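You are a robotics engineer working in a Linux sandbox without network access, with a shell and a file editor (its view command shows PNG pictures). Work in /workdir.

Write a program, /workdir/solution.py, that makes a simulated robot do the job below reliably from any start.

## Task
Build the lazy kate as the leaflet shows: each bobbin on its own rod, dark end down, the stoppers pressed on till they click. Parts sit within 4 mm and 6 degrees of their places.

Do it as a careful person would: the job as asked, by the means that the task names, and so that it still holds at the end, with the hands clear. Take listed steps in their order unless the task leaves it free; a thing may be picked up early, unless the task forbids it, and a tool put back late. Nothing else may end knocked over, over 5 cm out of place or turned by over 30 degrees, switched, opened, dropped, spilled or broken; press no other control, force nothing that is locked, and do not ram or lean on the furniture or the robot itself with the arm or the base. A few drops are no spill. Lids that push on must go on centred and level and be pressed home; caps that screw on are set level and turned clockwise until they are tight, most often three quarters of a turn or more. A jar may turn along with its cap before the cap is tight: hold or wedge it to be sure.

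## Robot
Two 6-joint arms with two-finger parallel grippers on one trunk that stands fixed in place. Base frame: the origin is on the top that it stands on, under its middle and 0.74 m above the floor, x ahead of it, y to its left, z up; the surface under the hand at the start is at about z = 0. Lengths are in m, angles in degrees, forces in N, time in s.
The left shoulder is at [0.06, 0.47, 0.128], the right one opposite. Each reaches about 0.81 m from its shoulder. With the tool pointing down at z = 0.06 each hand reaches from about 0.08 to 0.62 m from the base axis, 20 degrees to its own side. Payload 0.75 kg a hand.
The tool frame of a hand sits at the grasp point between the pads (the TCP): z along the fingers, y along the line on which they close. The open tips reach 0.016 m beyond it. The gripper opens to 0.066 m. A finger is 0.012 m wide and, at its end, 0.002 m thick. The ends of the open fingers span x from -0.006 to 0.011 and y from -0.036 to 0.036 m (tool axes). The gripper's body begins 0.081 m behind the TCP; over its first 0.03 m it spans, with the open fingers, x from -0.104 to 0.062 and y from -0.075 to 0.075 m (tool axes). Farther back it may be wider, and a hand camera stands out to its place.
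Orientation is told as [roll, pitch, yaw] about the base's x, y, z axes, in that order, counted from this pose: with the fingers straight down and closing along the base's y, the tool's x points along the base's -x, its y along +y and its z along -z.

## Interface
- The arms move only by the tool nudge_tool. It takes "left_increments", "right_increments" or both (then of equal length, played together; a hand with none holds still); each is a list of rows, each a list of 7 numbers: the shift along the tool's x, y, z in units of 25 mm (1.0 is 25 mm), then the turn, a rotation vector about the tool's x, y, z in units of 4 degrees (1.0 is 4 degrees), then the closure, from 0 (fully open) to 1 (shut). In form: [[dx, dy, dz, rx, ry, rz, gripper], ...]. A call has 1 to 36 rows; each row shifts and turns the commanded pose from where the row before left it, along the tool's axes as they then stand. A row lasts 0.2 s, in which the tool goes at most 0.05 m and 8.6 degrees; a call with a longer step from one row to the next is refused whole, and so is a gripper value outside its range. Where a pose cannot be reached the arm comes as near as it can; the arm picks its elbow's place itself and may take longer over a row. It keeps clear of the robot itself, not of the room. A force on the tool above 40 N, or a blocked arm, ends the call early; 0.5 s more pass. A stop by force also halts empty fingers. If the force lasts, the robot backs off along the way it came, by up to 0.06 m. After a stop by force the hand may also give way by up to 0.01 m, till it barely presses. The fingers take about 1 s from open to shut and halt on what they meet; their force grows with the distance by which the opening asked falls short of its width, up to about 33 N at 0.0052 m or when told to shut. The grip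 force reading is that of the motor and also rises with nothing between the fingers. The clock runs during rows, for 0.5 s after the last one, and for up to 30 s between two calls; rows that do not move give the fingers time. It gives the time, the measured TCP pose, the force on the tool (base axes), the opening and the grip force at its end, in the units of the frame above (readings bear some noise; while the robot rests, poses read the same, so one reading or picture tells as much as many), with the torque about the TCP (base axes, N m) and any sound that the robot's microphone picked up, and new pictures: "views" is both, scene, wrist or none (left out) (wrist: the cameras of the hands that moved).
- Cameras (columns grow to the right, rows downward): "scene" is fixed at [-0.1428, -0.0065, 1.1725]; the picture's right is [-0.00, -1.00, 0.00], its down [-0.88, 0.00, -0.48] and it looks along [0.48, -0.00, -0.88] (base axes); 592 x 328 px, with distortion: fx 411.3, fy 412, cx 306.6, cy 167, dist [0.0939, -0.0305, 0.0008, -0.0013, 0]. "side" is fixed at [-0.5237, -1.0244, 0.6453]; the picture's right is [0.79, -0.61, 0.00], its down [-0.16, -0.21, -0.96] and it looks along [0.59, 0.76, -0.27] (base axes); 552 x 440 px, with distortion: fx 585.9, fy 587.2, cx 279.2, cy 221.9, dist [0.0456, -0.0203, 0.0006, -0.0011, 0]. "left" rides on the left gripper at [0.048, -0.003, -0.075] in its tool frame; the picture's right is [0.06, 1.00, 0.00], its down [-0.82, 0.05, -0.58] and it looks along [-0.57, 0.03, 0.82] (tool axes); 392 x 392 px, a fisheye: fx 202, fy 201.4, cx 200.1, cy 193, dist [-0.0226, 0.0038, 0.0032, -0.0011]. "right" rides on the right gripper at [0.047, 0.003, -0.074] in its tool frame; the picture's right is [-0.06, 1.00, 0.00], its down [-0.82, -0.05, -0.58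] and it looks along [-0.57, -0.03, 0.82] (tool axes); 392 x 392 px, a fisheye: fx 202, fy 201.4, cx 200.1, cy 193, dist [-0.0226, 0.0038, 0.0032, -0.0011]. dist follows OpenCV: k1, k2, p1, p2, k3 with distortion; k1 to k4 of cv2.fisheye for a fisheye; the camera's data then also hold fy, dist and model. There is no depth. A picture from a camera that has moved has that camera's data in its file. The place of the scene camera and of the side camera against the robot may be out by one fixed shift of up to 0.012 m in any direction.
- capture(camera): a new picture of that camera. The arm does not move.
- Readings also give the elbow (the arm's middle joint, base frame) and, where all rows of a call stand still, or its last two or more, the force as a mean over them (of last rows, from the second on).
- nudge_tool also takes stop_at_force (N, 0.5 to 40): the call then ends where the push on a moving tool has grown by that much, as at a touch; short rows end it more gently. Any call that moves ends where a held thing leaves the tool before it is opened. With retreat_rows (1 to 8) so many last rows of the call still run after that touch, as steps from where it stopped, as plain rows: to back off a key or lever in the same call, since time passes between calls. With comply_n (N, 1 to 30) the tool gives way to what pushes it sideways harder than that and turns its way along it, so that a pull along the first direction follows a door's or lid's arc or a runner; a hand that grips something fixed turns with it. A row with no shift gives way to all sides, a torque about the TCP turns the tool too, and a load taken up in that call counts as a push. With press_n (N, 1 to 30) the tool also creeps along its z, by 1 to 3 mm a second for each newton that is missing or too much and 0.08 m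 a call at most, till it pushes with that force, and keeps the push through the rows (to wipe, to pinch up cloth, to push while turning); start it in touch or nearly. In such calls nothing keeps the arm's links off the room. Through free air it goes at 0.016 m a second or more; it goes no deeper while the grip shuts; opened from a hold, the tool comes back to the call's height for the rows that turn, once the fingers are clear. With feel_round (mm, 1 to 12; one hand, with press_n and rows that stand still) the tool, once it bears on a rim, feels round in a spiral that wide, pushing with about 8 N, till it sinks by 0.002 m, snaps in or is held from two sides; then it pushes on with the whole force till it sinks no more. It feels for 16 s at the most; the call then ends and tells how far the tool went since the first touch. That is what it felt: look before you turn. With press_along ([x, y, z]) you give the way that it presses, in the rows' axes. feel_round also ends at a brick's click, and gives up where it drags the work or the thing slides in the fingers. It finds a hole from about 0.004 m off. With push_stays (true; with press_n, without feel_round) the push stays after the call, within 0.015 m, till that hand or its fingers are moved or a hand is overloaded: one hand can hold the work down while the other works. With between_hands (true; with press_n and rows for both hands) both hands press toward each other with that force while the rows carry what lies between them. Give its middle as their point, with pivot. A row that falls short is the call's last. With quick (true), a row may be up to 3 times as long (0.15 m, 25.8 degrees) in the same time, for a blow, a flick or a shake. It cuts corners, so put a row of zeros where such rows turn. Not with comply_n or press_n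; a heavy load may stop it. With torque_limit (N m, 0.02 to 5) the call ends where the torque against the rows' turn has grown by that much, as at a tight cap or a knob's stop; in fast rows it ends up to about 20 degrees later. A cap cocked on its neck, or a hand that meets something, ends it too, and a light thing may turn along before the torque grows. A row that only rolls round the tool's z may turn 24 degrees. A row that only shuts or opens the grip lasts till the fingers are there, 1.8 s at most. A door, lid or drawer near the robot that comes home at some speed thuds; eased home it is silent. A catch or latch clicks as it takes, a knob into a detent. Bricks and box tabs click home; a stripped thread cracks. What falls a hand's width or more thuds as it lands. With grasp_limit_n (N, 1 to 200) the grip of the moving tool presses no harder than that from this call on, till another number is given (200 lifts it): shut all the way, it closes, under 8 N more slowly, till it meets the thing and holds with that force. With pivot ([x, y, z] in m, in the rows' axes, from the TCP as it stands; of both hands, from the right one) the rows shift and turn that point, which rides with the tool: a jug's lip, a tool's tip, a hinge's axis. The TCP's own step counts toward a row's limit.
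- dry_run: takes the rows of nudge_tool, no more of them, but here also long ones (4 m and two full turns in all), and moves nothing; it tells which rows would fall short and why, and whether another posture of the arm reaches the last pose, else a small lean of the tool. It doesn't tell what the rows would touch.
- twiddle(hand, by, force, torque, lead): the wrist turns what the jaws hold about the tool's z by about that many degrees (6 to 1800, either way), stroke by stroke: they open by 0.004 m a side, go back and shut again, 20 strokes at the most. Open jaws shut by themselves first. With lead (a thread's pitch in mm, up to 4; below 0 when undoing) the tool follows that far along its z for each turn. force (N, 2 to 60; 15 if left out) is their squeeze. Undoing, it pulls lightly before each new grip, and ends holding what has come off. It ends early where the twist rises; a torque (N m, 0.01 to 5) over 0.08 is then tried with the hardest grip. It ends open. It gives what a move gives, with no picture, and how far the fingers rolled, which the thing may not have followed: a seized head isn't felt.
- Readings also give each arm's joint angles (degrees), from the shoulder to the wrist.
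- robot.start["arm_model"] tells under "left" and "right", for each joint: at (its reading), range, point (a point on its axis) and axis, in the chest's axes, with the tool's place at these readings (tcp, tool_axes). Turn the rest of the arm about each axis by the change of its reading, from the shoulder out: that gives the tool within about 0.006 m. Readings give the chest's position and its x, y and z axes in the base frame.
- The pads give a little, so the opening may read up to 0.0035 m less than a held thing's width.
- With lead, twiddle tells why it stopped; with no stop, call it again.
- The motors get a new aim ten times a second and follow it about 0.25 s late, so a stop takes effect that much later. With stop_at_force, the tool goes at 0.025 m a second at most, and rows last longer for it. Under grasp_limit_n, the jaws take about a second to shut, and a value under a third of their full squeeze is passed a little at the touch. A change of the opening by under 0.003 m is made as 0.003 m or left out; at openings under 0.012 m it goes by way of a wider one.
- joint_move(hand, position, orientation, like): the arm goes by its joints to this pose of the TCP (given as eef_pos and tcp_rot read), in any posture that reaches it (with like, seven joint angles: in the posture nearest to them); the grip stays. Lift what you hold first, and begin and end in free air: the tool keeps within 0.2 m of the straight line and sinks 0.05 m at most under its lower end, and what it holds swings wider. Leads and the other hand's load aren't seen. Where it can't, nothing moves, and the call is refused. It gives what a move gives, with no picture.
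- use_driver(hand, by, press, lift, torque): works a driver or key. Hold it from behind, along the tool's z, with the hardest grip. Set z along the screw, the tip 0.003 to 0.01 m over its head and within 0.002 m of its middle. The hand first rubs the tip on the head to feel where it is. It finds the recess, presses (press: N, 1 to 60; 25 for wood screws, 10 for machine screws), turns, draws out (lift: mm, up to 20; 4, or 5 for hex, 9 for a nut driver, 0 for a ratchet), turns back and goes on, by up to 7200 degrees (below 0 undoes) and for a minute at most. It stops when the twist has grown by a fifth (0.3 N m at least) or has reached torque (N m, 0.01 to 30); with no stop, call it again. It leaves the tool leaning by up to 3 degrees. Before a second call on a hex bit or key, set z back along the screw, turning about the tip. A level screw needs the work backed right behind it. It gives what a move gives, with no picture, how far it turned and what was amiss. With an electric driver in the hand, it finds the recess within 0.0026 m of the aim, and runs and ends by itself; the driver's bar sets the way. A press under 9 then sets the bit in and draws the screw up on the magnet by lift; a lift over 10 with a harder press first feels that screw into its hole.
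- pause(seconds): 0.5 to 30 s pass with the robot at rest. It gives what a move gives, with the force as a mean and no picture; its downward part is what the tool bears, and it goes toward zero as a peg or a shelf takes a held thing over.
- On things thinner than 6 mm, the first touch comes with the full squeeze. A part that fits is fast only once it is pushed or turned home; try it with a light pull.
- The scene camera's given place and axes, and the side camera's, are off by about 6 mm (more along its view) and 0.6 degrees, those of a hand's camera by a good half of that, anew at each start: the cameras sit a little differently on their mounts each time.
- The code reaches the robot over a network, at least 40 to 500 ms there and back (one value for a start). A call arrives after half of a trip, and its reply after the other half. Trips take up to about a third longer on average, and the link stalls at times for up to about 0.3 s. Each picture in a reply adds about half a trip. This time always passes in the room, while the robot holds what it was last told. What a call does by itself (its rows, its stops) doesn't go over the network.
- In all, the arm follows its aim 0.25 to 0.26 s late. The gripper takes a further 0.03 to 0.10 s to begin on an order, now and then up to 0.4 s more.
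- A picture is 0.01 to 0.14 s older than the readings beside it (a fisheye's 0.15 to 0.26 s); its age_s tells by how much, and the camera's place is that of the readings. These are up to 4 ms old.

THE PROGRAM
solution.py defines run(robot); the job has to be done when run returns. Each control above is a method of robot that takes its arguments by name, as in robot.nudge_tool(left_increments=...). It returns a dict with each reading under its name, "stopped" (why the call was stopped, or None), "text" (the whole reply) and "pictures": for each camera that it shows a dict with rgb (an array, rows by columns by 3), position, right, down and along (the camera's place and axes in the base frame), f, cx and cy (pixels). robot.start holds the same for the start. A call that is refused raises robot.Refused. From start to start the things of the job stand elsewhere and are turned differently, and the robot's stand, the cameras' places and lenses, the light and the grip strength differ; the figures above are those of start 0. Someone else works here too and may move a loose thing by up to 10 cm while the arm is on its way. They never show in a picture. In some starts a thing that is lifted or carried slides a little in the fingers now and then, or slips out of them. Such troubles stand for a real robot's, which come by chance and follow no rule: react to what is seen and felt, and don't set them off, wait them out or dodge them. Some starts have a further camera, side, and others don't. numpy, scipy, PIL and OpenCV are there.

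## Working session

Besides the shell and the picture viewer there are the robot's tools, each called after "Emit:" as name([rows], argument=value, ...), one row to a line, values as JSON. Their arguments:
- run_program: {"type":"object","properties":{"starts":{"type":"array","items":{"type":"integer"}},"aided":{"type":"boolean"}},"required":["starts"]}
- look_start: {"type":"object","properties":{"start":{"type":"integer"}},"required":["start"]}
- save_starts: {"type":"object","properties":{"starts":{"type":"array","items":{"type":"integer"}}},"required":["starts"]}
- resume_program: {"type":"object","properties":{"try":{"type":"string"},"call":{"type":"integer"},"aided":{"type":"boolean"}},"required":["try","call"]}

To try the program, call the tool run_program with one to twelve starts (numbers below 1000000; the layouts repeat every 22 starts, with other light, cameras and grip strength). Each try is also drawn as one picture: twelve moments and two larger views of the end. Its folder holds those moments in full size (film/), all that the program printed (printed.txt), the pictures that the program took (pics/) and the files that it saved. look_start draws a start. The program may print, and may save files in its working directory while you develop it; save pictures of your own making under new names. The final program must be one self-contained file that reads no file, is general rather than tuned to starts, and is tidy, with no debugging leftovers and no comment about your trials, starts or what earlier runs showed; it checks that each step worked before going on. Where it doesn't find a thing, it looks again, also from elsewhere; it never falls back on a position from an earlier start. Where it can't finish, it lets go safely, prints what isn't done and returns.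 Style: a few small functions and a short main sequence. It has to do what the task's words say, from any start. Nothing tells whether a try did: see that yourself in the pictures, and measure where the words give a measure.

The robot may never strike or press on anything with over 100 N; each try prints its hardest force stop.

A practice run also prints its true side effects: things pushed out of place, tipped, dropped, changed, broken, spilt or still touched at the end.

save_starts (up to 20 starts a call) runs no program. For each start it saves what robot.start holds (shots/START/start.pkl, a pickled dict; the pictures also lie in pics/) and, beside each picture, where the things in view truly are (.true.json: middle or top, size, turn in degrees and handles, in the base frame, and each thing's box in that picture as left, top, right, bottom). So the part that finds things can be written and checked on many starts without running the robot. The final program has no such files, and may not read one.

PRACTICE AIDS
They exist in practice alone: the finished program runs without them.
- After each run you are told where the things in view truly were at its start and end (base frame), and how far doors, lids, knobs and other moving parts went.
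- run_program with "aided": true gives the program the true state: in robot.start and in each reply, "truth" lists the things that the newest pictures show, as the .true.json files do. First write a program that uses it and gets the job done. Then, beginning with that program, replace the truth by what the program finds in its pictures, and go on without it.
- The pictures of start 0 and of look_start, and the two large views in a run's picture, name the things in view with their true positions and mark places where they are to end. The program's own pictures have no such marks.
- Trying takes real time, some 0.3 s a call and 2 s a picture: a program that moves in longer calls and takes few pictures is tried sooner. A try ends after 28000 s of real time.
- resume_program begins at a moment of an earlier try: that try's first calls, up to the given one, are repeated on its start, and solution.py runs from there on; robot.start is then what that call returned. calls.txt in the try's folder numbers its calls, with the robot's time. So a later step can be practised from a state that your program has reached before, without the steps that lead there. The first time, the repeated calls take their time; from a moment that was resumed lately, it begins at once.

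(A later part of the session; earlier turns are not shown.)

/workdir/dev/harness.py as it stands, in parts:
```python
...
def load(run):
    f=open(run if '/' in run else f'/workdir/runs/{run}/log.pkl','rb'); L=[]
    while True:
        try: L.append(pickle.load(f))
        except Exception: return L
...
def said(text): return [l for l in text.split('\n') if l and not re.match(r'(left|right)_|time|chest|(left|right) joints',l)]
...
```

```bash
cd /workdir; cat src/70_finding.py src/80_skills.py; cat dev/shim.py dev/s014.py dev/harness.py; cat build.py; cat solution.py
```

```text
# ---------------------------------------------------------------- finding things

def grid(*ranges):
    return np.stack(np.meshgrid(*[np.arange(*limits) for limits in ranges]), -1)


def find_board(place, camera):
    """Lay the board, and with it all that is fixed around it, where the scene picture shows it."""
    x, y, turn = grid((.15, .5, .012), (-.25, .3, .012), (-.3, .31, .05)).reshape(-1, 3).T
    poses, mount, results = frame(np.c_[x, y, 0 * x]) @ spin(UP, turn), camera.place, []
    scores = resemblance([camera], BOARD, poses)[0]
    for _ in range(5):
        best = scores.argmax()
        place.board.place, camera.place = poses[best], mount
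        scores[np.hypot(x - x[best], y - y[best]) < .025] = -np.inf
        freedoms = [loose(place.board, 12, 0, 0, 2.5), loose(camera, 2, 8, .2, .2)]
        results.append((fit([camera], place.scene(), place.scene(), freedoms, (10, 4, 2), 60)[1], place.board.place))
    match, place.board.place = max(results, key=lambda result: result[0])
    return match > .5


def at_rest(place, shape, poses):
    """These poses, lowered or raised till the shape rests on what lies below."""
    points = apply(poses, shape.outline(X)[0][::3])
    floor = np.max([body.shape.top(apply(inv(body.pose()), points)) for body in (place.board, place.base)], 0)
    return frame((floor - points[..., 2]).max(1)[:, None] * UP) @ poses


def peaks(spots, votes, count, width):
    """The spots with the most votes, but not too many in one place."""
    for _ in range(count):
        best = votes.argmax()
        yield spots[best]
        votes[norm(spots - spots[best], axis=1) < max(width, 20 * MM)] *= .85
        votes[best] = -1


def likely_poses(place, part, cameras):
    """The part standing, upside down and lying, wherever it seems to stand or its chief colour stands out."""
    (colour, heart), width = part.shape.chief(), part.kind.width
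    step, others = np.clip(width / 4, 3 * MM, 10 * MM), [other for other in place.parts() if other is not part]
    floor = grid((-.34, .2, step), (-.56, .56, step), (0, 1))[:, :, 0]
    floor[..., 2] = np.maximum(BOARD.top(floor), BASE.top(floor))
    floor, votes = apply(place.board.pose(), floor), 0
    spots = floor + UP * min(width, part.kind.height) * .55
    for camera in cameras:
        pixels, seen = camera.sees(spots, [place.base] + others)
        like = sample(camera.likeness[..., colour].copy(), pixels) * seen
        votes = votes + ndimage.gaussian_filter(like, .8) - .8 * ndimage.uniform_filter(like, int(3 * width / step))
    spots = spots.reshape(-1, 3)
    chosen = list(peaks(spots, votes.ravel(), 90, width))
    if part.kind is BOBBINS:
        chosen += peaks(spots, resemblance(cameras, part.shape, frame(floor.reshape(-1, 3)))[0] + .3, 20, width)
    lying = spin(UP, np.linspace(0, 2 * np.pi, int(12 + 330 * part.kind.height), False)) @ spin(Y, np.pi / 2)
    postures = np.array([np.eye(4), spin(Y, np.pi), *lying]) @ inv(heart)
    return at_rest(place, part.shape, (frame(np.array(chosen)[:, None]) @ postures).reshape(-1, 4, 4))


def gap(bodies, points):
    return np.min([body.shape.distance(apply(inv(body.pose()), points)) for body in bodies], 0)


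def judge(place, part, cameras):
    """How well the part's edges and colours agree with the pictures: about 1 if it is there, 0 if not."""
    match = fit(cameras, [part], place.scene(), [part.freedom(.2)], [2], 0)[1]
    score, sight = resemblance(cameras, part.shape, part.pose()[None], place.scene(part))
    return match * min(1, sight[0] / .25) + 1.5 * score[0] / (sight[0] + .3)


def locate(place, part, cameras, poses):
    """Starting from the best of these poses, lay the part where the pictures show it, and tell how well they do."""
    heart, others, results = part.shape.chief()[1], place.scene(part), []
    hearts, least = (poses @ heart)[:, :3, 3], min(part.kind.width, part.kind.height) / 4
    scores = resemblance(cameras, part.shape, poses)[0] - 9 * (gap(others, hearts) < least)
    tilt = .08 * (part.kind.height > 50 * MM)
    spread = np.array([.004, .004, .003 + part.kind.height / 15, tilt, tilt, .1]) * (np.arange(80) > 0)[:, None]
    for _ in range(min(5, len(poses))):
        best = scores.argmax()
        pose = poses[best] @ heart
        scores[(norm(hearts - hearts[best], axis=1) < part.kind.width) & (poses[:, :3, 2] @ pose[:3, 2] > .7)] = -np.inf
        for size in (1, 1, .6, .4, .2):
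            steps = twist(RANDOM.normal(size=spread.shape) * spread * size)
            tried = frame(pose[:3, 3], steps[:, :3, :3] @ pose[:3, :3]) @ frame(steps[:, :3, 3]) @ inv(heart)
            tried = at_rest(place, part.shape, tried)
            pose = tried[resemblance(cameras, part.shape, tried)[0].argmax()] @ heart
        part.put(pose @ inv(heart))
        fit(cameras, [part], place.scene(), [part.freedom(2)], (4, 2, 2), 20)
        results.append((judge(place, part, cameras) - 9 * (gap(others, part.middle()[None])[0] < least), part.place))
    place.results = sorted(results, key=lambda result: -result[0])
    merit, part.place = max(results, key=lambda result: result[0])
    return merit


# ---------------------------------------------------------------- handling parts

def grip_rooms(place, arm, part, poses):
    """The hand's room for each grip and each turn about the part, with the part at all these poses."""
    tools = poses[:, None, None] @ TURNS @ part.kind.grips[:, None]
    tools = np.concatenate([tools, [backed(tools[0], distance) for distance in (25 * MM, 55 * MM)]])
    rooms, bodies = np.full(tools.shape[1:3], 2.5), place.scene(part)
    for stage in tools:
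        left = rooms > 0
        rooms[left] = np.minimum(rooms[left], place.room(arm, arm.inverse(stage[left]), part.kind.opening, bodies))
    return np.where(rooms >= 1, rooms - strain(arm, tools[0]), -np.inf)


def strain(arm, tools):
    return .2 * norm(arm.inverse(tools)[..., [3, 5]], axis=-1)


def lifting(pose):
    return raised(pose, np.array([0, 25, 50]) * MM)


def sliding(seat):
    return seat.pose(np.linspace(-seat.depth + 5 * MM, 30 * MM, 5))


def pick(place, arm, part, grip):
    place.park(place.other(arm))
    arm.closure = 1 - part.kind.opening / OPEN
    place.travel(arm, backed(part.pose() @ grip, 55 * MM))
    place.look([arm], part, scale=2)
    for distance in (25 * MM, 0):
        arm.move(backed(part.pose() @ grip, distance), 8 * MM)
        arm.learn_lag()
        place.look([arm], part)
    for _ in range(3):
        miss = (inv(part.pose() @ grip) @ arm.pose())[:3, 3]
        print("  pick miss", miss / MM)
        if norm(miss) < 2.5 * MM:
            break
        arm.run_in(part.pose() @ grip, -15 * MM * arm.pose()[:3, 2])
        place.look([arm], part)
    arm.grip(0, grasp_limit_n=part.kind.squeeze)
    print("  width", arm.width)
    part.place, part.carrier, arm.load = inv(grip), arm, part
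    arm.move(raised(arm.pose(), 50 * MM), 8 * MM)
    place.look([arm], part, scale=2)


def aligned(arm, target):
    """The tool's pose that brings what it holds to the target with the least turn."""
    pose = arm.load.pose()
    turn = twist(np.r_[0, 0, 0, np.cross(pose[:3, 2], target[:3, 2])])
    return frame(target[:3, 3]) @ turn @ frame(-pose[:3, 3]) @ arm.pose()


def present(place, arm, part, seat):
    """Carry the part above its seat, and bring the other hand to watch."""
    poses = sliding(seat)[::-1]
    tools = poses[:, None] @ TURNS @ inv(part.place)
    rooms = place.room(arm, arm.inverse(tools), part.kind.opening, place.scene(part)).min(0)
    tools = tools[:, (np.minimum(rooms, 2.5) - strain(arm, tools[0])).argmax()]
    print("  present", rooms.max(), heading(tools[0][:3, 2]) / DEG)
    place.travel(arm, tools[0])
    place.watch(place.other(arm), arm, tools[::2], seat.pose(np.array([-12, -2, 5, 12]) * MM)[:, :3, 3])
    place.look(place.arms, part, seat.host, scale=2)


def thread(place, arm, part, seat):
    """Line the part up just above the mouth and lower it in."""
    height = 10 * MM
    for attempt in range(14):
        arm.run_in(aligned(arm, seat.pose(height)), 12 * MM * UP)
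        place.look(place.arms, part, seat.host, scale=.6)
        (aside, above), height = seat.offset(part), 4 * MM
        print("  hover", (inv(seat.pose(0)) @ part.pose())[:3, 3] / MM)
        if aside < (.7 + .08 * attempt) * MM:
            arm.move(frame(-(above + 6 * MM) * seat.pose(0)[:3, 2]) @ arm.pose(), 3 * MM)
            place.look(place.arms, part, seat.host, scale=.6)
            print("  land", (inv(seat.pose(0)) @ part.pose())[:3, 3] / MM, arm.force)
            if seat.offset(part)[1] < -3 * MM:
                return
            arm.move(raised(arm.pose(), 8 * MM))
    raise Trouble(f"the {part.name} does not go in")


def lower(place, arm, part, seat, gap):
    """Slide the part down to so far above its seat."""
    for _ in range(8):
        above = seat.offset(part)[1]
        if above < gap - seat.depth + 2 * MM:
            return
        arm.move(aligned(arm, seat.pose(max(above - 35 * MM, gap - seat.depth))), 6 * MM)
        place.look(place.arms, part, seat.host, scale=.6)
        print("  lower", (inv(seat.pose(0)) @ part.pose())[:3, 3] / MM, arm.force, lean(seat.host.pose()) / DEG)
    raise Trouble(f"the {part.name} does not slide down")


def release(place, arm, carrier=None):
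    part, arm.load = arm.load, None
    part.put(part.pose(), carrier)
    arm.grip(part.kind.opening)
    arm.move(backed(arm.pose(), 55 * MM), 10 * MM)
from harness import *
import kate as K
from kate import *
def from_truth(place,truth):
    yb=min(t['centre'][1] for t in truth if 'pad' in t['name'])-.17
    place.board.place=frame([.325,yb,0])
    for parts,name in ((place.bobbins,'spinning bobbin'),(place.stoppers,'wooden stopper')):
        for p,t in zip(parts,[t for t in truth if t['name']==name]): p.place=frame(np.array(t['centre'])-UP*p.kind.height/2)
class Still:
    Refused=Exception
    def __init__(s,S):
        import json
        s.start=pickle.load(open(f'/workdir/shots/{S}/start.pkl','rb')); s.truth=json.load(open(f'/workdir/shots/{S}/pics/000_scene.true.json'))['things']
    def joint_move(s,**k): raise Exception()
def seats(place):
    return ([Seat(place.base,y,39,22) for y in HOLES],[Seat(r,0,150,128) for r in place.rods],[Seat(r,0,150,120) for r in place.rods],[Seat(r,0,150,15) for r in place.rods])
def best(place,part,seat,arms=None):
    out=[]
    for arm in arms or place.arms:
        a=grip_rooms(place,arm,part,lifting(part.pose())); b=grip_rooms(place,arm,part,sliding(seat))
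        m=np.minimum(a.max(1),b.max(1)); g=(np.where(m>=1,m,m-3)-part.kind.costs).argmax(); out.append((m[g]-part.kind.costs[g]-3*(m[g]<1),arm,g,a[g].argmax(),a[g].max(),b[g].argmax(),b[g].max()))
    return max(out,key=lambda o:o[0])
def spy(robot):
    """print truth next to the estimates, and keep pictures of the looks"""
    old=Workplace.look; os.makedirs('looks',exist_ok=True)
    def look(s,arms,*parts,**k):
        cams=old(s,arms,*parts,**k)
        txt=f'{robot.n} {s.last[0]} {s.last[1]:.2f}'
        for p in parts:
            if isinstance(p,Part):
                t=near(robot.truth,p.name.split()[-1],p.middle())
                if t: print(f'    [{robot.n}] {p.name} est-true',(p.middle()-t['centre'])*1e3,'lean %.1f true %s'%(lean(p.pose())/DEG,t['tilt']),'fit %d %.2f'%s.last)
        cv2.imwrite(f'looks/{robot.n:04d}.jpg',tile([show(c,s.scene(),s.scene(),1.5,txt) for c in cams],len(cams)))
        return cams
    Workplace.look=look
import sys; sys.path.insert(0,'/workdir/dev')
from shim import *
def run(robot):
    robot=Proxy(robot); spy(robot); P=Workplace(robot); from_truth(P,robot.truth)
    for a in P.arms: P.park(a)
    P.look(P.arms)
    rod=P.rods[0]
    for part,seat,gap in ((rod,Seat(P.base,0,39,22),2),(P.pads[0],Seat(rod,0,150,128),6),(P.bobbins[1],Seat(rod,0,150,120),2),(P.stoppers[0],Seat(rod,0,150,15),None)):
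        _,arm,g,az,*_=best(P,part,seat); print(part.name,arm.hand,g,az)
        pick(P,arm,part,TURNS[az]@part.kind.grips[g]); present(P,arm,part,seat); thread(P,arm,part,seat)
        if gap: lower(P,arm,part,seat,gap*MM)
        else:
            for F in (2,5,8,12,16,20,24,28):
                arm.move(raised(arm.pose(),-.003),.004,give=arm.yielding(-UP*F,part.pose()[:3,3])); h=said(arm.heard); P.look(P.arms,part,rod,scale=.6)
                print('press',F,(inv(seat.pose(0))@part.pose())[:3,3]/MM,arm.force,h,brief(near(robot.truth,'stopper',part.middle())))
                if 'click' in arm.heard or 'click' in str(h): break
            arm.move(arm.pose())
        release(P,arm,P.base); P.look(P.arms,part); print('done',robot.n,brief(near(robot.truth,part.name.split()[-1],part.middle())))
        arm.move(raised(arm.pose(),.02))
    for a in P.arms: P.park(a)
"""logging proxy, replay and drawing for development"""
import sys,pickle,re,time,os; sys.path[:0]=['/workdir','/workdir/dev']
import numpy as np,cv2
np.set_printoptions(precision=1,suppress=True,linewidth=200)
def pack(r):
    r=dict(r)
    if r.get('pictures'): r['pictures']={k:{**p,'rgb':cv2.imencode('.png',np.asarray(p['rgb']),[cv2.IMWRITE_PNG_COMPRESSION,1])[1]} for k,p in r['pictures'].items()}
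    return r
def unpack(r):
    r=dict(r)
    if r.get('pictures'): r['pictures']={k:{**p,'rgb':cv2.imdecode(p['rgb'],1)} for k,p in r['pictures'].items()}
    return r
def load(run):
    f=open(run if '/' in run else f'/workdir/runs/{run}/log.pkl','rb'); L=[]
    while True:
        try: L.append(pickle.load(f))
        except Exception: return L
class End(BaseException): pass
class Refused(Exception): pass
class Proxy:
    """logs to log.pkl; the first `upto` calls come from the log of run `past`"""
    def __init__(s,robot=None,past=None,upto=10**9):
        s.robot=robot; s.wall=[]; s.n=0; s.past=load(past)[:upto+1] if past else []; s.Refused=robot.Refused if robot else Refused
        s.start=unpack(s.past[0][2]) if past else robot.start; s.truth=s.start.get('truth',[]); s.time=0
        s.f=open('log.pkl','wb') if robot else None; s.write('start',{},s.start); s.on_live=None
    def write(s,*e):
        if s.f: pickle.dump((e[0],e[1],pack(e[2]) if isinstance(e[2],dict) else e[2]),s.f); s.f.flush()
    def __getattr__(s,name):
        def call(**k):
            s.n+=1
            if s.n<len(s.past):
                nm,k0,r=s.past[s.n]
                if nm!=name or set(k0)!=set(k): print('REPLAY DIVERGES at',s.n,nm,list(k0),name,list(k)); raise End()
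                k=k0; r=unpack(r) if isinstance(r,dict) else r
            elif not s.robot: raise End()
            else:
                t=time.time()
                try: r=getattr(s.robot,name)(**k); s.wall.append((time.time()-t,r.get('time',s.time)-s.time,len(r.get('pictures') or ())))
                except s.robot.Refused as e: r=str(e)
            s.write(name,k,r)
            if isinstance(r,str): print('REFUSED',name,r[:200]); raise s.Refused(r)
            if r.get('truth'): s.truth=r['truth']
            s.time=r.get('time',s.time); return r
        return call
def said(text): return [l for l in text.split('\n') if l and not re.match(r'(left|right)_|time|chest|(left|right) joints',l)]
def near(truth,name,p):
    L=[t for t in truth if name in t['name']]; return min(L,key=lambda t:np.linalg.norm(np.array(t['centre'])-p)) if L else None
def brief(t): return t and (t['centre'],t['tilt'],t['foot_top_z'])
def tile(ims,n):
    H=max(i.shape[0] for i in ims);W=max(i.shape[1] for i in ims)
    ims=[cv2.copyMakeBorder(np.ascontiguousarray(i),0,H-i.shape[0],0,W-i.shape[1],0) for i in ims]
    while len(ims)%n: ims.append(ims[0]*0)
    return np.vstack([np.hstack(ims[i:i+n]) for i in range(0,len(ims),n)])
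def show(cam,bodies,scene,s=2,text='',col=(0,0,255),extra=()):
    import kate as K
    im=cv2.resize((255*cam.rgb[...,::-1]**.8).astype(np.uint8),None,fx=s,fy=s,interpolation=cv2.INTER_CUBIC)
    items=[]
    for b in bodies:
        P=K.apply(b.pose(),b.shape.outline((K.inv(b.pose())@cam.pose())[:3,3])[0]); u,ok=cam.sees(P,scene); items.append((u[ok],col))
    for P,c in extra: items.append((cam.pixels(K.apply(K.inv(cam.pose()),P)),c))
    for U,c in items:
        for u in U:
            if np.all(np.abs(u)<2000): cv2.circle(im,tuple(int(round(x*16)) for x in (u+0.5)*s-0.5),int(6*s),c,-1,cv2.LINE_AA,4)
    cv2.putText(im,text,(3,14),0,.5,(0,255,255),1); return im
def timing(p):
    W=np.array(p.wall); c=np.linalg.lstsq(np.c_[np.ones(len(W)),W[:,1:]],W[:,0],rcond=None)[0]; print('wall %.0f s: per call %.2f, per sim s %.2f, per picture %.2f; pictures %d'%(W[:,0].sum(),*c,W[:,2].sum()))
import glob
open('/workdir/kate.py','w').write(''.join(open(f).read() for f in sorted(glob.glob('/workdir/src/*.py'))))
import sys; sys.path.insert(0,'/workdir/dev')
from shim import *
def run(robot):
    robot=Proxy(robot); P=Workplace(robot); from_truth(P,robot.truth); keep=[]
    for p in P.bobbins+P.stoppers: p.place=None
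    def snap(cams):
        for c in cams: keep.append((c.carrier.hand,c.pose(),c.carrier.reply['pictures'][c.carrier.hand],robot.truth))
    for a in P.arms[::-1]: P.park(a)
    snap(P.look(P.arms)); out=['%d %.2f'%P.last]
    keep.append(('scene',None,robot.capture(camera='scene')['pictures']['scene'],robot.truth))
    for a in P.arms:
        for pos,az,tilt in (((.2,.16,.24),-75,25),((.3,.26,.24),-5,10),((.17,.05,.2),-20,30)):
            P.travel(a,tool(np.array(pos)*(1,a.side,1),az*a.side,tilt)); snap(P.look([a])); out.append('%d %.2f'%P.last)
        P.park(a)
    pickle.dump((P.board.place,robot.start['truth'],keep),open('views.pkl','wb')); print(out); timing(robot)
```

```bash
cd /workdir; cat dev/det.py dev/det2.py dev/det3.py dev/det4.py dev/p1.py; ls runs; ls runs/014_start0 runs/014_start0/film; cat start0/pics/000_scene.true.json 2>/dev/null | head -50
```

```text
from shim import *
import glob
def views(S):
    board,truth,keep=pickle.load(open(f'/workdir/runs/016_start{S}/views.pkl','rb')); cams=[]
    for hand,pose,pic,_ in keep:
        c=Camera(pic).mask_robot()
        if pose is not None: c.place=pose
        cams.append(c)
    return board,truth,cams
STARTS=[2,5,10,11,12,15,16,20,13,17,27,42]
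if __name__=='__main__':
    ims=[]
    for S in (15,20):
        b,t,cams=views(S); ims+=[(c.rgb[...,::-1]*255).astype(np.uint8) for i,c in enumerate(cams) if i!=2]
    cv2.imwrite('/workdir/v/a.png',tile(ims,4))
def bare():
    P=Workplace.__new__(Workplace); A=K.Arm
    class Fake:
        def __init__(s,*a): pass
    K.Arm=Fake; P.__init__(None); K.Arm=A; return P
from det import *
for S in range(40):
    if S==28: continue
    r=Still(S); P=bare(); c=Camera(r.start['pictures']['scene']).mask_robot(); t=time.time(); ok=find_board(P,c)
    yb=min(t['centre'][1] for t in r.truth if 'pad' in t['name'])-.17
    print(S,ok,(P.board.place[:3,3]-(.325,yb,0))[:2]*1e3,'%.1f %.2f %.1fs'%(heading(P.board.place[:3,0])/DEG,fit([c],P.scene(),P.scene(),[loose(c,.1,.1,0)],(2,),0)[1],time.time()-t),end=' | ')
from det import *
use=eval(sys.argv[1]); ims=[]
for S in map(int,sys.argv[2:]) if sys.argv[2:] else STARTS:
    P=bare(); b,truth,cams=views(S); P.board.place=b
    fit([cams[2]],P.scene(),P.scene(),[loose(cams[2],8,10,.7,.7)],(10,3,2)); cs=[cams[i] for i in use]; t=time.time(); out=''
    extra=Part('stopper',STOPPERS,STOPPER)
    for p in P.bobbins+P.stoppers+[extra]:
        if p is extra: P.stoppers.append(p)
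        m=locate(P,p,cs,likely_poses(P,p,cs)); tr=near(truth,p.name.split()[-1],p.middle()); R=P.results
        e=norm(p.middle()-tr['centre'])*1e3; flip=[r for r in R if r[1][:3,2]@R[0][1][:3,2]<.7 and norm((r[1]-R[0][1])[:3,3])<p.kind.height*1.3]
        if p is extra: out+=' none %.2f'%m; continue
        out+=' | %s %.2f(%.2f) %.0fmm %d/%d%s'%(p.name[:2],m,flip[0][0] if flip else 0,e,lean(p.pose())/DEG,tr['tilt'],' BAD' if e>8 or abs(lean(p.pose())/DEG-tr['tilt'])>12 else '')
    print(S,out,round(time.time()-t,1),'s')
from det import *
ims=[]
for S,idx in ((16,2),(10,0),(15,0)):
    b,truth,cams=views(S); t=[t for t in truth if t['name']=='wooden stopper'][idx]; row=[]
    for c in cams:
        u,ok=c.sees(np.array([t['centre']]),[])
        if not ok[0]: continue
        im=cv2.getRectSubPix(c.rgb,(32,32),tuple(float(x) for x in u[0])); row.append(cv2.resize((im[...,::-1]*255).astype(np.uint8),None,fx=6,fy=6,interpolation=cv2.INTER_CUBIC))
        if S==16:
            l=np.log(cv2.GaussianBlur(im,(0,0),.5)[10:22,10:22]+.04).reshape(-1,3); l=l[l.mean(1).argmin()]; print(l.mean().round(2),(-np.diff(l)).round(2).tolist())
    ims+=(row+[row[0]*0]*7)[:7]
cv2.imwrite('/workdir/v/a.png',tile(ims,7))
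from shim import *
import time
for S in map(int,sys.argv[1:]):
    r=Still(S); P=Workplace(r); from_truth(P,r.truth); print('start',S)
    A,B,C,D=seats(P)
    for parts,ss in ((P.rods,A[::-1]),(P.pads,B),([P.bobbins[i] for i in (1,2,0)],[C[1],C[0],C[2]]),(P.stoppers,D)):
        for part,seat in zip(parts,ss):
            t=time.time(); o=best(P,part,seat); print(' ',part.name,o[1].hand,'grip',o[2],'az',(o[3]*10+180)%360-180,round(o[4],1),'->',(o[5]*10+180)%360-180,round(o[6],1),round(time.time()-t,2))
            part.put(seat.pose(-seat.depth),P.base)
003_start20
004_start1
005_start1
006_start1
007_start0
007_start14
007_start7
008_start1
009_start1
010_start1
011_start1
011_start7
012_start7
013_start1
014_start0
015_start0
015_start3
016_start10
016_start11
016_start12
016_start13
016_start15
016_start16
016_start17
016_start2
016_start20
016_start27
016_start42
016_start5
runs/014_start0:
calls.txt
film
film.png
log.pkl
looks
pics
printed.txt
solution.py

runs/014_start0/film:
00_0s.png
01_28s.png
02_44s.png
03_66s.png
04_94s.png
05_116s.png
06_148s.png
07_181s.png
08_229s.png
09_285s.png
10_338s.png
11_404s.png
```

View /workdir/start0/pics/000_scene.png

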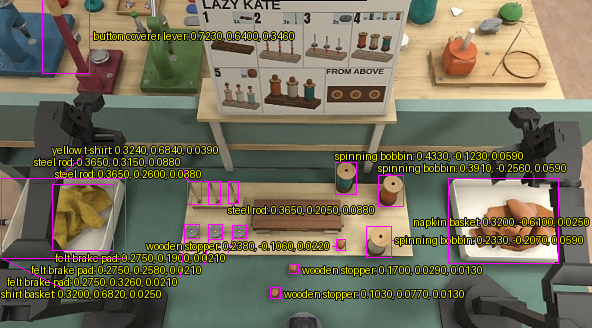

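```bash
cd /workdir; cat runs/014_start0/printed.txt | head -150; cat shots/0/pics/000_scene.true.json | head -c 1800
```

```text
rod left 0 0
    [8] rod est-true [-2.9 -0.1 -0.4] lean 1.9 true 0 fit 515 0.69
    [10] rod est-true [-1.9 -0.2 -0.9] lean 0.9 true 0 fit 388 0.68
    [12] rod est-true [-2.3 -0.6 -1.2] lean 1.0 true 0 fit 343 0.64
  pick miss [-0.3 -0.5  0.4]
  width 0.0067
    [15] rod est-true [-2.1 -0.7 -1.4] lean 1.1 true 1 fit 388 0.62
  present 7.473190848371537 -40.44346987482381
    [19] rod est-true [-0.8  0.3  0.2] lean 0.4 true 1 fit 1511 0.60
    [22] rod est-true [-0.6  0.8  0.8] lean 0.6 true 1 fit 1498 0.63
  hover [-1.3  0.9  9.8]
    [25] rod est-true [-0.3  0.6  0.1] lean 0.2 true 1 fit 1447 0.64
  hover [-0.5  0.1  4.1]
    [28] rod est-true [-0.8  0.5  0.7] lean 0.9 true 1 fit 1362 0.64
  land [-0.3  0.2 -6.3] [ 0.7 -1.   1.6]
    [31] rod est-true [ 0.7 -0.4  0.5] lean 0.4 true 1 fit 1238 0.61
  lower [ -0.7   0.5 -20.5] [0.  0.1 1.2] 1.9090959104164224e-06
    [35] rod est-true [ 0.5 -0.5  1.7] lean 1.5 true 0 fit 1717 0.64
done 35 ([0.325, 0.02, 0.092], 0, [0.017, 0.167])
felt pad left 1 0
    [39] felt pad est-true [ 1.6  0.3 -0.4] lean 0.6 true 0 fit 693 0.66
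    [41] felt pad est-true [ 1.5  0.2 -0.2] lean 0.6 true 0 fit 531 0.64
    [43] felt pad est-true [ 1.4  0.1 -0.1] lean 0.6 true 0 fit 341 0.59
  pick miss [ 1.4 -0.4 -0.5]
  width 0.0356
    [46] felt pad est-true [ 0.8 -0.3 -1.6] lean 4.1 true 0 fit 588 0.64
  present 1.5109796586823045 -39.37365496860346
    [50] felt pad est-true [-0.4 -0.2  1.5] lean 6.1 true 6 fit 1698 0.71
    [50] rod est-true [0.1 0.1 0.7] lean 0.4 true 0 fit 1698 0.71
    [53] felt pad est-true [-0.3  0.2  1.4] lean 0.5 true 1 fit 1670 0.71
    [53] rod est-true [0.2 0.4 0.6] lean 0.3 true 0 fit 1670 0.71
  hover [-1.6 -2.1  9.8]
    [56] felt pad est-true [ 0.2 -0.5  1.2] lean 0.4 true 0 fit 1657 0.71
    [56] rod est-true [0.2 0.2 0.6] lean 0.4 true 0 fit 1657 0.71
  hover [-1.4 -0.1  2.6]
    [59] felt pad est-true [ 0.8 -1.   1.3] lean 0.2 true 0 fit 1610 0.71
    [59] rod est-true [0.1 0.4 0.6] lean 0.3 true 0 fit 1610 0.71
  hover [1.9 0.2 3.7]
    [62] felt pad est-true [-0.5 -0.6  1.2] lean 0.6 true 1 fit 1632 0.70
    [62] rod est-true [0.1 0.3 0.7] lean 0.4 true 0 fit 1632 0.70
  hover [-2.4  0.3  4.5]
    [65] felt pad est-true [ 0.  -0.   1.3] lean 0.4 true 1 fit 1611 0.71
    [65] rod est-true [0.1 0.4 0.7] lean 0.2 true 0 fit 1611 0.71
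  hover [-0.2 -1.6  2.6]
    [68] felt pad est-true [ 0.2 -0.1  1.7] lean 0.4 true 1 fit 1608 0.71
    [68] rod est-true [0.2 0.2 0.7] lean 0.4 true 0 fit 1608 0.71
  hover [-0.9  0.8  3. ]
    [71] felt pad est-true [ 0.  -0.6  1.1] lean 0.6 true 1 fit 1645 0.70
    [71] rod est-true [0.3 0.2 0.7] lean 0.4 true 0 fit 1645 0.70
  hover [-0.3 -1.9  2.3]
    [74] felt pad est-true [ 0.9 -1.4  1.1] lean 0.4 true 0 fit 1629 0.70
    [74] rod est-true [0.3 0.2 0.7] lean 0.3 true 0 fit 1629 0.70
  hover [1.4 0.9 4.4]
    [77] felt pad est-true [ 0.1 -0.7  1.4] lean 0.5 true 0 fit 1652 0.70
    [77] rod est-true [0.4 0.3 0.9] lean 0.3 true 0 fit 1652 0.70
  hover [-1.4 -0.5  4.5]
    [80] felt pad est-true [ 0.6 -0.6  1.6] lean 0.5 true 1 fit 1617 0.71
    [80] rod est-true [0.3 0.3 0.9] lean 0.3 true 0 fit 1617 0.71
  hover [1.3 0.4 1.7]
    [83] felt pad est-true [ 0.1 -0.5  1.5] lean 1.0 true 1 fit 1622 0.71
    [83] rod est-true [0.3 0.2 0.9] lean 0.3 true 0 fit 1622 0.71
  land [-0.8 -1.  -6.5] [-0.3 -0.1  0.7]
    [86] felt pad est-true [-0.1 -0.   1.5] lean 0.7 true 1 fit 1371 0.64
    [86] rod est-true [0.2 0.2 1.1] lean 0.1 true 0 fit 1371 0.64
  lower [ -0.9  -1.  -40.6] [ 0.1 -0.4  1.9] 0.14666179061327134
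    [89] felt pad est-true [-0.2 -0.5  1.3] lean 0.4 true 1 fit 1185 0.62
    [89] rod est-true [-0.3  0.7  1. ] lean 0.7 true 0 fit 1185 0.62
  lower [  0.2  -0.1 -75.7] [ 0.5 -0.4  2.2] 0.6792219386506887
    [92] felt pad est-true [-0.5 -0.5  0.7] lean 0.3 true 1 fit 1014 0.63
    [92] rod est-true [ 0.3 -0.7  1.2] lean 0.9 true 1 fit 1014 0.63
  lower [  -1.2    0.  -111.5] [-0.1  0.   1.7] 0.8566256905916486
    [95] felt pad est-true [-0.5  0.3  0.8] lean 0.5 true 0 fit 959 0.60
    [95] rod est-true [0.4 0.3 1.2] lean 0.1 true 0 fit 959 0.60
  lower [  -1.3    0.1 -121.4] [-0.4 -1.4  1.3] 0.12547372483693178
    [99] felt pad est-true [0.1 0.3 8.1] lean 0.7 true 0 fit 1496 0.62
done 99 ([0.325, 0.021, 0.043], 0, [0.039, 0.047])
grey bobbin left 0 28
    [103] grey bobbin est-true [ 0.1 -0.7  0.1] lean 0.6 true 0 fit 342 0.72
    [105] grey bobbin est-true [ 0.2 -0.7 -0.1] lean 0.8 true 0 fit 335 0.61
    [107] grey bobbin est-true [-0.1  0.5 -0.1] lean 0.5 true 0 fit 323 0.57
  pick miss [ 1.6 -1.3  0.9]
  width 0.0429
    [110] grey bobbin est-true [ 0.2  0.  -0.4] lean 0.7 true 1 fit 261 0.71
  present 3.2271516806290563 -79.35414444124827
    [114] grey bobbin est-true [0.3 0.3 0.3] lean 2.3 true 3 fit 1581 0.72
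    [114] rod est-true [0.2 0.6 0.4] lean 0.5 true 0 fit 1581 0.72
    [117] grey bobbin est-true [0.8 0.  1. ] lean 0.3 true 0 fit 1628 0.73
    [117] rod est-true [0.2 0.5 0.5] lean 0.5 true 0 fit 1628 0.73
  hover [-1.9  1.   8.6]
    [120] grey bobbin est-true [0.5 0.1 0.5] lean 0.6 true 0 fit 1604 0.72
    [120] rod est-true [0.2 0.6 0.5] lean 0.5 true 0 fit 1604 0.72
  hover [-0.1 -0.9  4. ]
    [123] grey bobbin est-true [0.6 0.6 0.1] lean 0.5 true 0 fit 1607 0.71
    [123] rod est-true [0.3 0.8 0.5] lean 0.6 true 0 fit 1607 0.71
  hover [-0.5 -0.   0.6]
    [126] grey bobbin est-true [0.8 0.7 0. ] lean 0.5 true 0 fit 1607 0.72
    [126] rod est-true [ 0.  -0.1  0.5] lean 0.6 true 0 fit 1607 0.72
  land [-0.6 -0.3 -4.5] [ 0.1 -0.6  1.1]
    [129] grey bobbin est-true [0.3 0.  0.1] lean 1.0 true 1 fit 1605 0.71
    [129] rod est-true [0.  0.5 0.5] lean 0.3 true 0 fit 1605 0.71
  lower [  0.8   0.2 -39.4] [ 0.2 -0.1  0.8] 0.310925327691738
    [132] grey bobbin est-true [-0.   0.2  0.1] lean 0.7 true 1 fit 1588 0.70
    [132] rod est-true [0.4 0.2 0.5] lean 0.2 true 0 fit 1588 0.70
  lower [  1.    0.2 -72.3] [-0.1  0.8  0.4] 0.24485700464035948
    [135] grey bobbin est-true [ 0.8 -0.2  0.6] lean 0.4 true 1 fit 1442 0.72
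    [135] rod est-true [ 0.5 -0.1  0.5] lean 0.4 true 0 fit 1442 0.72
  lower [   0.7   -0.1 -104.8] [ 1.  -0.4  0.9] 0.39264351987584556
    [138] grey bobbin est-true [ 0.9  0.6 -0.3] lean 0.4 true 1 fit 1332 0.73
    [138] rod est-true [0.7 0.2 0.3] lean 0.5 true 0 fit 1332 0.73
  lower [   0.9   -0.3 -116.6] [ 0.5 -0.8  0.7] 0.5366621609866024
    [142] grey bobbin est-true [ 0.1 -0.2  0.4] lean 0.3 true 0 fit 1699 0.70
done 142 ([0.325, 0.02, 0.097], 0, [0.047, 0.147])
stopper left 3 28
    [146] stopper est-true [ 0.  -0.3 -0.3] lean 1.5 true 0 fit 378 0.59
    [148] stopper est-true [ 0.1  0.1 -0.3] lean 2.2 true 0 fit 301 0.68
    [150] stopper est-true [-0.5  0.6  0. ] lean 2.7 true 0 fit 318 0.68
  pick miss [ 1.  -0.3  0.1]
  width 0.0242
    [153] stopper est-true [-0.4 -0.3 -0.5] lean 2.9 true 0 fit 237 0.58
  present 7.083991390371044 -60.7803848040641
    [157] stopper est-true [-0.4  0.1  0.5] lean 1.2 true 3 fit 1726 0.69
    [157] rod est-true [ 0.3 -0.   0.8] lean 0.3 true 0 fit 1726 0.69
    [160] stopper est-true [-0.1  0.7 -0. ] lean 1.3 true 1 fit 1724 0.72
    [160] rod est-true [0.2 0.2 0.8] lean 0.2 true 0 fit 1724 0.72
  hover [-0.5 -0.6  7.2]
    [163] stopper est-true [-0.7  0.8  0.3] lean 0.2 true 3 fit 1727 0.72
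    [163] rod est-true [0.  0.4 0.8] lean 0.1 true 0 fit 1727 0.72
  hover [ 0.6 -0.4  4.5]
    [166] stopper est-true [-0.4  1.   0.3] lean 0.0 true 2 fit 1689 0.72
    [166] rod est-true [0.2 1.4 0.8] lean 0.3 true 0 fit 1689 0.72
  land [-0.4 -1.  -5.4] [0.3 0.2 1.2]
    [169] stopper est-true [-0.2  1.   0.5] lean 0.7 true 2 fit 1664 0.72
    [169] rod est-true [-0.   0.7  0.8] lean 0.3 true 0 fit 1664 0.72
press 2 [ -1.2  -0.7 -11.3] [1.3 0.3 1.1] [] ([0.324, 0.02, 0.169], 2, [0.156, 0.183])
    [172] stopper est-true [-0.1  0.8  0. ] lean 1.8 true 1 fit 1658 0.71
    [172] rod est-true [0.2 1.5 0.8] lean 0.3 true 0 fit 1658 0.71
press 5 [ -1.   -1.4 -11.7] [ 1.9 -2.6 12.8] [] ([0.324, 0.019, 0.169], 1, [0.156, 0.182])
    [175] stopper est-true [-0.3  0.5  0. ] lean 2.3 true 1 fit 1668 0.71
    [175] rod est-true [0.1 1.4 0.8] lean 0.2 true 1 fit 1668 0.71
press 8 [ -1.1  -1.6 -12.7] [ 1.7 -3.  14.7] ['heard: snap'] ([0.324, 0.019, 0.168], 1, [0.155, 0.181])
    [178] stopper est-true [-0.3  0.5 -0.1] lean 2.6 true 1 fit 1672 0.71
    [178] rod est-true [0.1 1.4 0.8] lean 0.2 true 1 fit 1672 0.71
press 12 [ -1.1  -1.4 -12.8] [ 2.3 -1.6 18.6] [] ([0.324, 0.019, 0.168], 1, [0.155, 0.181])
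    [181] stopper est-true [-0.8  0.3  0.3] lean 3.1 true 1 fit 1660 0.69
    [181] rod est-true [1.3 0.1 0.8] lean 0.5 true 1 fit 1660 0.69
press 16 [ -2.9  -0.9 -12.5] [ 1.5 -0.8 21.5] [] ([0.324, 0.02, 0.168], 1, [0.155, 0.181])
    [184] stopper est-true [ 0.4  1.  -4.4] lean 4.0 true 1 fit 1705 0.66
    [184] rod est-true [1.1 0.2 0.8] lean 0.5 true 1 fit 1705 0.66
press 20 [ -3.1  -0.1 -17.2] [ 1.  -1.6 23.6] [] ([0.323, 0.02, 0.168], 1, [0.155, 0.181])
    [187] stopper est-true [ 1.3  0.9 -7.4] lean 3.9 true 1 fit 1677 0.64
{"time_s": 0.0, "things": [{"name": "steel rod", "centre": [0.365, 0.205, 0.088], "size": [0.012, 0.012, 0.15], "yaw": -90.0, "tilt": 0, "foot_top_z": [0.013, 0.163], "box": [228, 181, 238, 203]}, {"name": "felt brake pad", "centre": [0.275, 0.19, 0.021], "size": [0.04, 0.04, 0.008], "yaw": -90.0, "tilt": 0, "foot_top_z": [0.017, 0.025], "box": [232, 225, 246, 238]}, {"name": "spinning bobbin", "centre": [0.391, -0.256, 0.059], "size": [0.056, 0.056, 0.1], "yaw": 178.0, "tilt": 0, "foot_top_z": [0.009, 0.109], "box": [378, 175, 403, 206]}, {"name": "steel rod", "centre": [0.365, 0.26, 0.088], "size": [0.012, 0.012, 0.15], "yaw": -90.0, "tilt": 0, "foot_top_z": [0.013, 0.163], "box": [208, 181, 220, 204]}, {"name": "felt brake pad", "centre": [0.275, 0.258, 0.021], "size": [0.04, 0.04, 0.008], "yaw": -90.0, "tilt": 0, "foot_top_z": [0.017, 0.025], "box": [208, 224, 222, 239]}, {"name": "spinning bobbin", "centre": [0.233, -0.207, 0.059], "size": [0.056, 0.056, 0.1], "yaw": 131.0, "tilt": 0, "foot_top_z": [0.009, 0.109], "box": [366, 226, 391, 257]}, {"name": "steel rod", "centre": [0.365, 0.315, 0.088], "size": [0.012, 0.012, 0.15], "yaw": -90.0, "tilt": 0, "foot_top_z": [0.013, 0.163], "box": [187, 181, 201, 204]}, {"name": "felt brake pad", "centre":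 [0.275, 0.326, 0.021], "size": [0.04, 0.04, 0.008], "yaw": -90.0, "tilt": 0, "foot_top_z": [0.017, 0.025], "box": [184, 224, 199, 238]}, {"name": "spinning bobbin", "centre": [0.433, -0.123, 0.059], "size": [0.056, 0.056, 0.1], "yaw": -177.0, "tilt": 0, "foot_top_z": [0.009, 0.109], "box": [335, 162, 356, 194]}, {"name": "wooden stopper", "centre": [0.103, 0.077, 0.013], "size": [0.026, 0.026, 0.026], "yaw": -178.0, "tilt": 0, "foot_top_z": [0.0, 0.026], "box": [270, 287, 280, 298]}, {"name": "wooden stopper", "centre": [0
```

View /workdir/runs/014_start0/film.png

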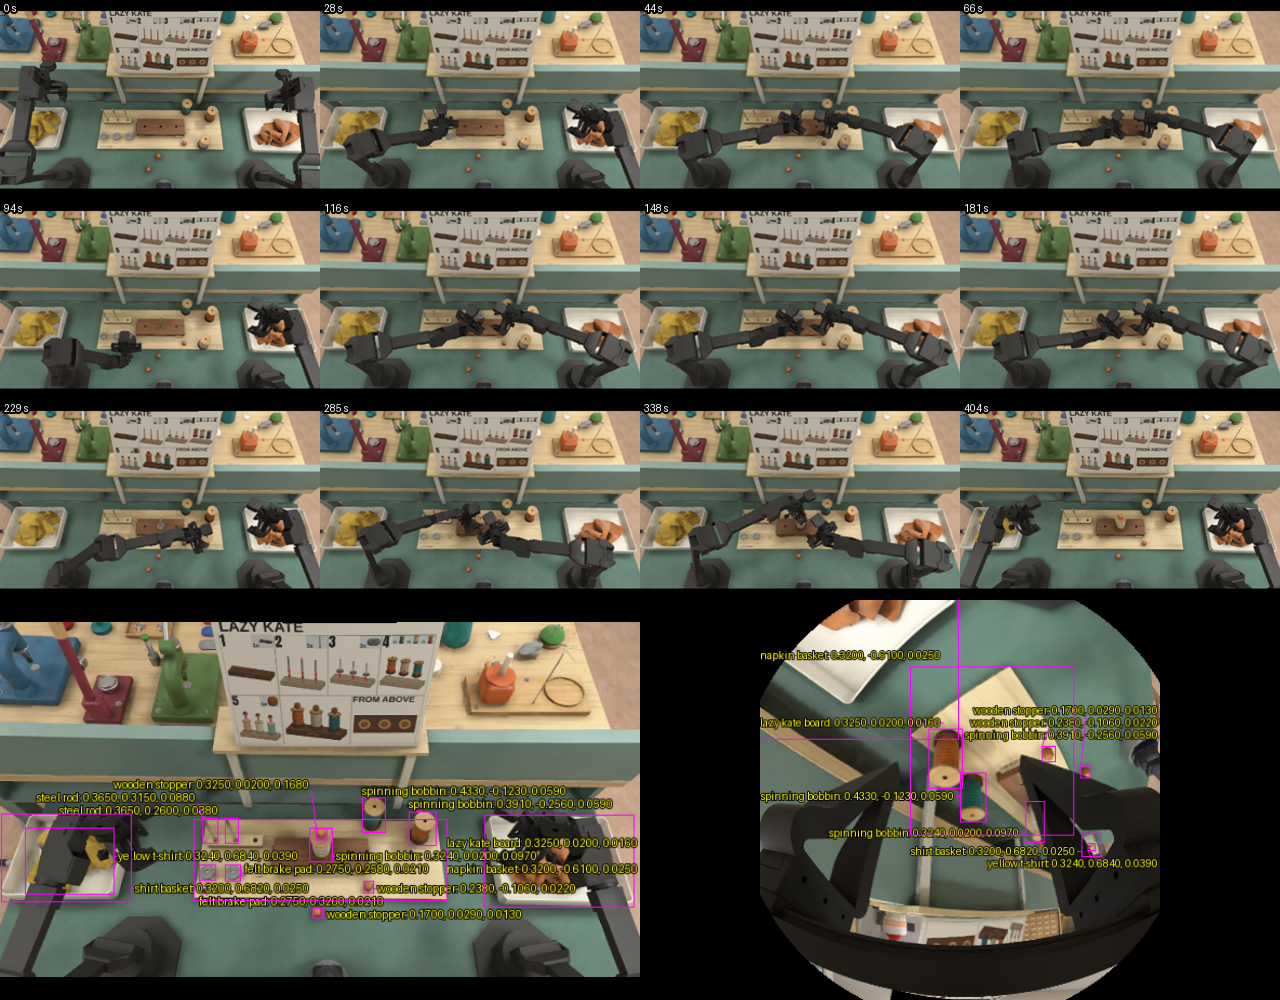

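```bash
cd /workdir; cat > /tmp/a.py <<'E'
import sys; sys.path.insert(0,'/workdir/dev')
from harness import *
L=load('014_start0')
for i,(n,k,r) in enumerate(L):
    if isinstance(r,dict) and 'heard' in r.get('text',''): print(i,[x for x in r if x not in('pictures','truth','text')], r.get('heard'), said(r['text']))
import glob
for f in sorted(glob.glob('runs/*/log.pkl')):
    for i,e in enumerate(load(f)):
        r=e[2]
        if isinstance(r,dict) and (r.get('stopped') or 'heard' in r.get('text','')): print(f,i,r.get('stopped'),said(r['text'])[:3])
E
python3 /tmp/a.py | cut -c1-600; tail -30 runs/014_start0/printed.txt | cut -c1-200; cd dev; time python3 p1.py 1 5
```

```text
173 ['stopped', 'time', 'left_eef_pos', 'left_tcp_rot', 'left_wrist_force', 'left_wrist_torque', 'left_grip_width', 'left_gripper_force', 'left_joint angles', 'left_elbow', 'right_eef_pos', 'right_tcp_rot', 'right_wrist_force', 'right_wrist_torque', 'right_grip_width', 'right_gripper_force', 'right_joint angles', 'right_elbow', "left joints allow a turn about the tool's z of", 'chest position', 'chest axes', 'heard'] snap ['heard: snap']
runs/014_start0/log.pkl 173 None ['heard: snap']
  hover [ 0.6 -0.4  4.5]
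    [166] stopper est-true [-0.4  1.   0.3] lean 0.0 true 2 fit 1689 0.72
    [166] rod est-true [0.2 1.4 0.8] lean 0.3 true 0 fit 1689 0.72
  land [-0.4 -1.  -5.4] [0.3 0.2 1.2]
    [169] stopper est-true [-0.2  1.   0.5] lean 0.7 true 2 fit 1664 0.72
    [169] rod est-true [-0.   0.7  0.8] lean 0.3 true 0 fit 1664 0.72
press 2 [ -1.2  -0.7 -11.3] [1.3 0.3 1.1] [] ([0.324, 0.02, 0.169], 2, [0.156, 0.183])
    [172] stopper est-true [-0.1  0.8  0. ] lean 1.8 true 1 fit 1658 0.71
    [172] rod est-true [0.2 1.5 0.8] lean 0.3 true 0 fit 1658 0.71
press 5 [ -1.   -1.4 -11.7] [ 1.9 -2.6 12.8] [] ([0.324, 0.019, 0.169], 1, [0.156, 0.182])
    [175] stopper est-true [-0.3  0.5  0. ] lean 2.3 true 1 fit 1668 0.71
    [175] rod est-true [0.1 1.4 0.8] lean 0.2 true 1 fit 1668 0.71
press 8 [ -1.1  -1.6 -12.7] [ 1.7 -3.  14.7] ['heard: snap'] ([0.324, 0.019, 0.168], 1, [0.155, 0.181])
    [178] stopper est-true [-0.3  0.5 -0.1] lean 2.6 true 1 fit 1672 0.71
    [178] rod est-true [0.1 1.4 0.8] lean 0.2 true 1 fit 1672 0.71
press 12 [ -1.1  -1.4 -12.8] [ 2.3 -1.6 18.6] [] ([0.324, 0.019, 0.168], 1, [0.155, 0.181])
    [181] stopper est-true [-0.8  0.3  0.3] lean 3.1 true 1 fit 1660 0.69
    [181] rod est-true [1.3 0.1 0.8] lean 0.5 true 1 fit 1660 0.69
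press 16 [ -2.9  -0.9 -12.5] [ 1.5 -0.8 21.5] [] ([0.324, 0.02, 0.168], 1, [0.155, 0.181])
    [184] stopper est-true [ 0.4  1.  -4.4] lean 4.0 true 1 fit 1705 0.66
    [184] rod est-true [1.1 0.2 0.8] lean 0.5 true 1 fit 1705 0.66
press 20 [ -3.1  -0.1 -17.2] [ 1.  -1.6 23.6] [] ([0.323, 0.02, 0.168], 1, [0.155, 0.181])
    [187] stopper est-true [ 1.3  0.9 -7.4] lean 3.9 true 1 fit 1677 0.64
    [187] rod est-true [1.2 0.5 0.8] lean 0.5 true 1 fit 1677 0.64
press 24 [ -3.6   0.3 -20.2] [ 2.1 -3.4 31.1] [] ([0.322, 0.021, 0.168], 1, [0.154, 0.181])
    [190] stopper est-true [ 1.6  0.3 -7.7] lean 3.7 true 1 fit 1653 0.64
    [190] rod est-true [1.3 0.7 0.8] lean 0.5 true 1 fit 1653 0.64
press 28 [ -1.5  -0.2 -20.4] [ 1.  -0.6 36.9] [] ([0.323, 0.02, 0.168], 1, [0.155, 0.181])
    [195] stopper est-true [ 0.3  1.2 -6.2] lean 3.6 true 0 fit 1982 0.68
done 195 ([0.325, 0.02, 0.168], 0, [0.155, 0.181])
start 1
  rod left grip 0 az 10 2.0 -> -80 2.2 0.1
  rod left grip 0 az 10 2.0 -> -80 2.1 0.1
  rod left grip 0 az -50 2.0 -> -20 2.1 0.1
  felt pad left grip 0 az 0 1.7 -> 0 -inf 0.07
  felt pad left grip 1 az 20 1.9 -> 10 1.7 0.09
  felt pad left grip 1 az -110 1.9 -> 10 1.7 0.1
  grey bobbin left grip 0 az -50 2.2 -> 0 2.1 0.08
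  teal bobbin right grip 2 az 40 2.2 -> 60 2.2 0.07
  orange bobbin left grip 0 az 0 -inf -> -30 2.2 0.07
  stopper right grip 0 az 90 2.4 -> 60 2.5 0.2
  stopper right grip 1 az 90 2.4 -> 60 2.5 0.19
  stopper right grip 2 az 120 2.0 -> 60 2.4 0.16
start 5
  rod left grip 0 az 10 2.0 -> -80 2.2 0.11
  rod left grip 0 az 10 2.0 -> -80 2.1 0.1
  rod left grip 0 az -50 2.0 -> -20 2.1 0.11
  felt pad left grip 1 az 0 1.8 -> -10 1.7 0.09
  felt pad left grip 1 az 20 1.9 -> 10 1.7 0.1
  felt pad left grip 1 az -110 1.9 -> 10 1.7 0.1
  grey bobbin left grip 0 az -40 2.2 -> 0 2.1 0.07
  teal bobbin right grip 0 az 70 0.9 -> 40 2.2 0.06
  orange bobbin left grip 0 az 0 -inf -> -30 2.2 0.06
  stopper right grip 0 az 90 2.4 -> 60 2.5 0.2
  stopper right grip 1 az 70 2.5 -> 60 2.5 0.2
  stopper left grip 1 az -80 2.5 -> -50 2.5 0.18
real	0m3.211s
user	0m3.286s
sys	0m0.084s
```

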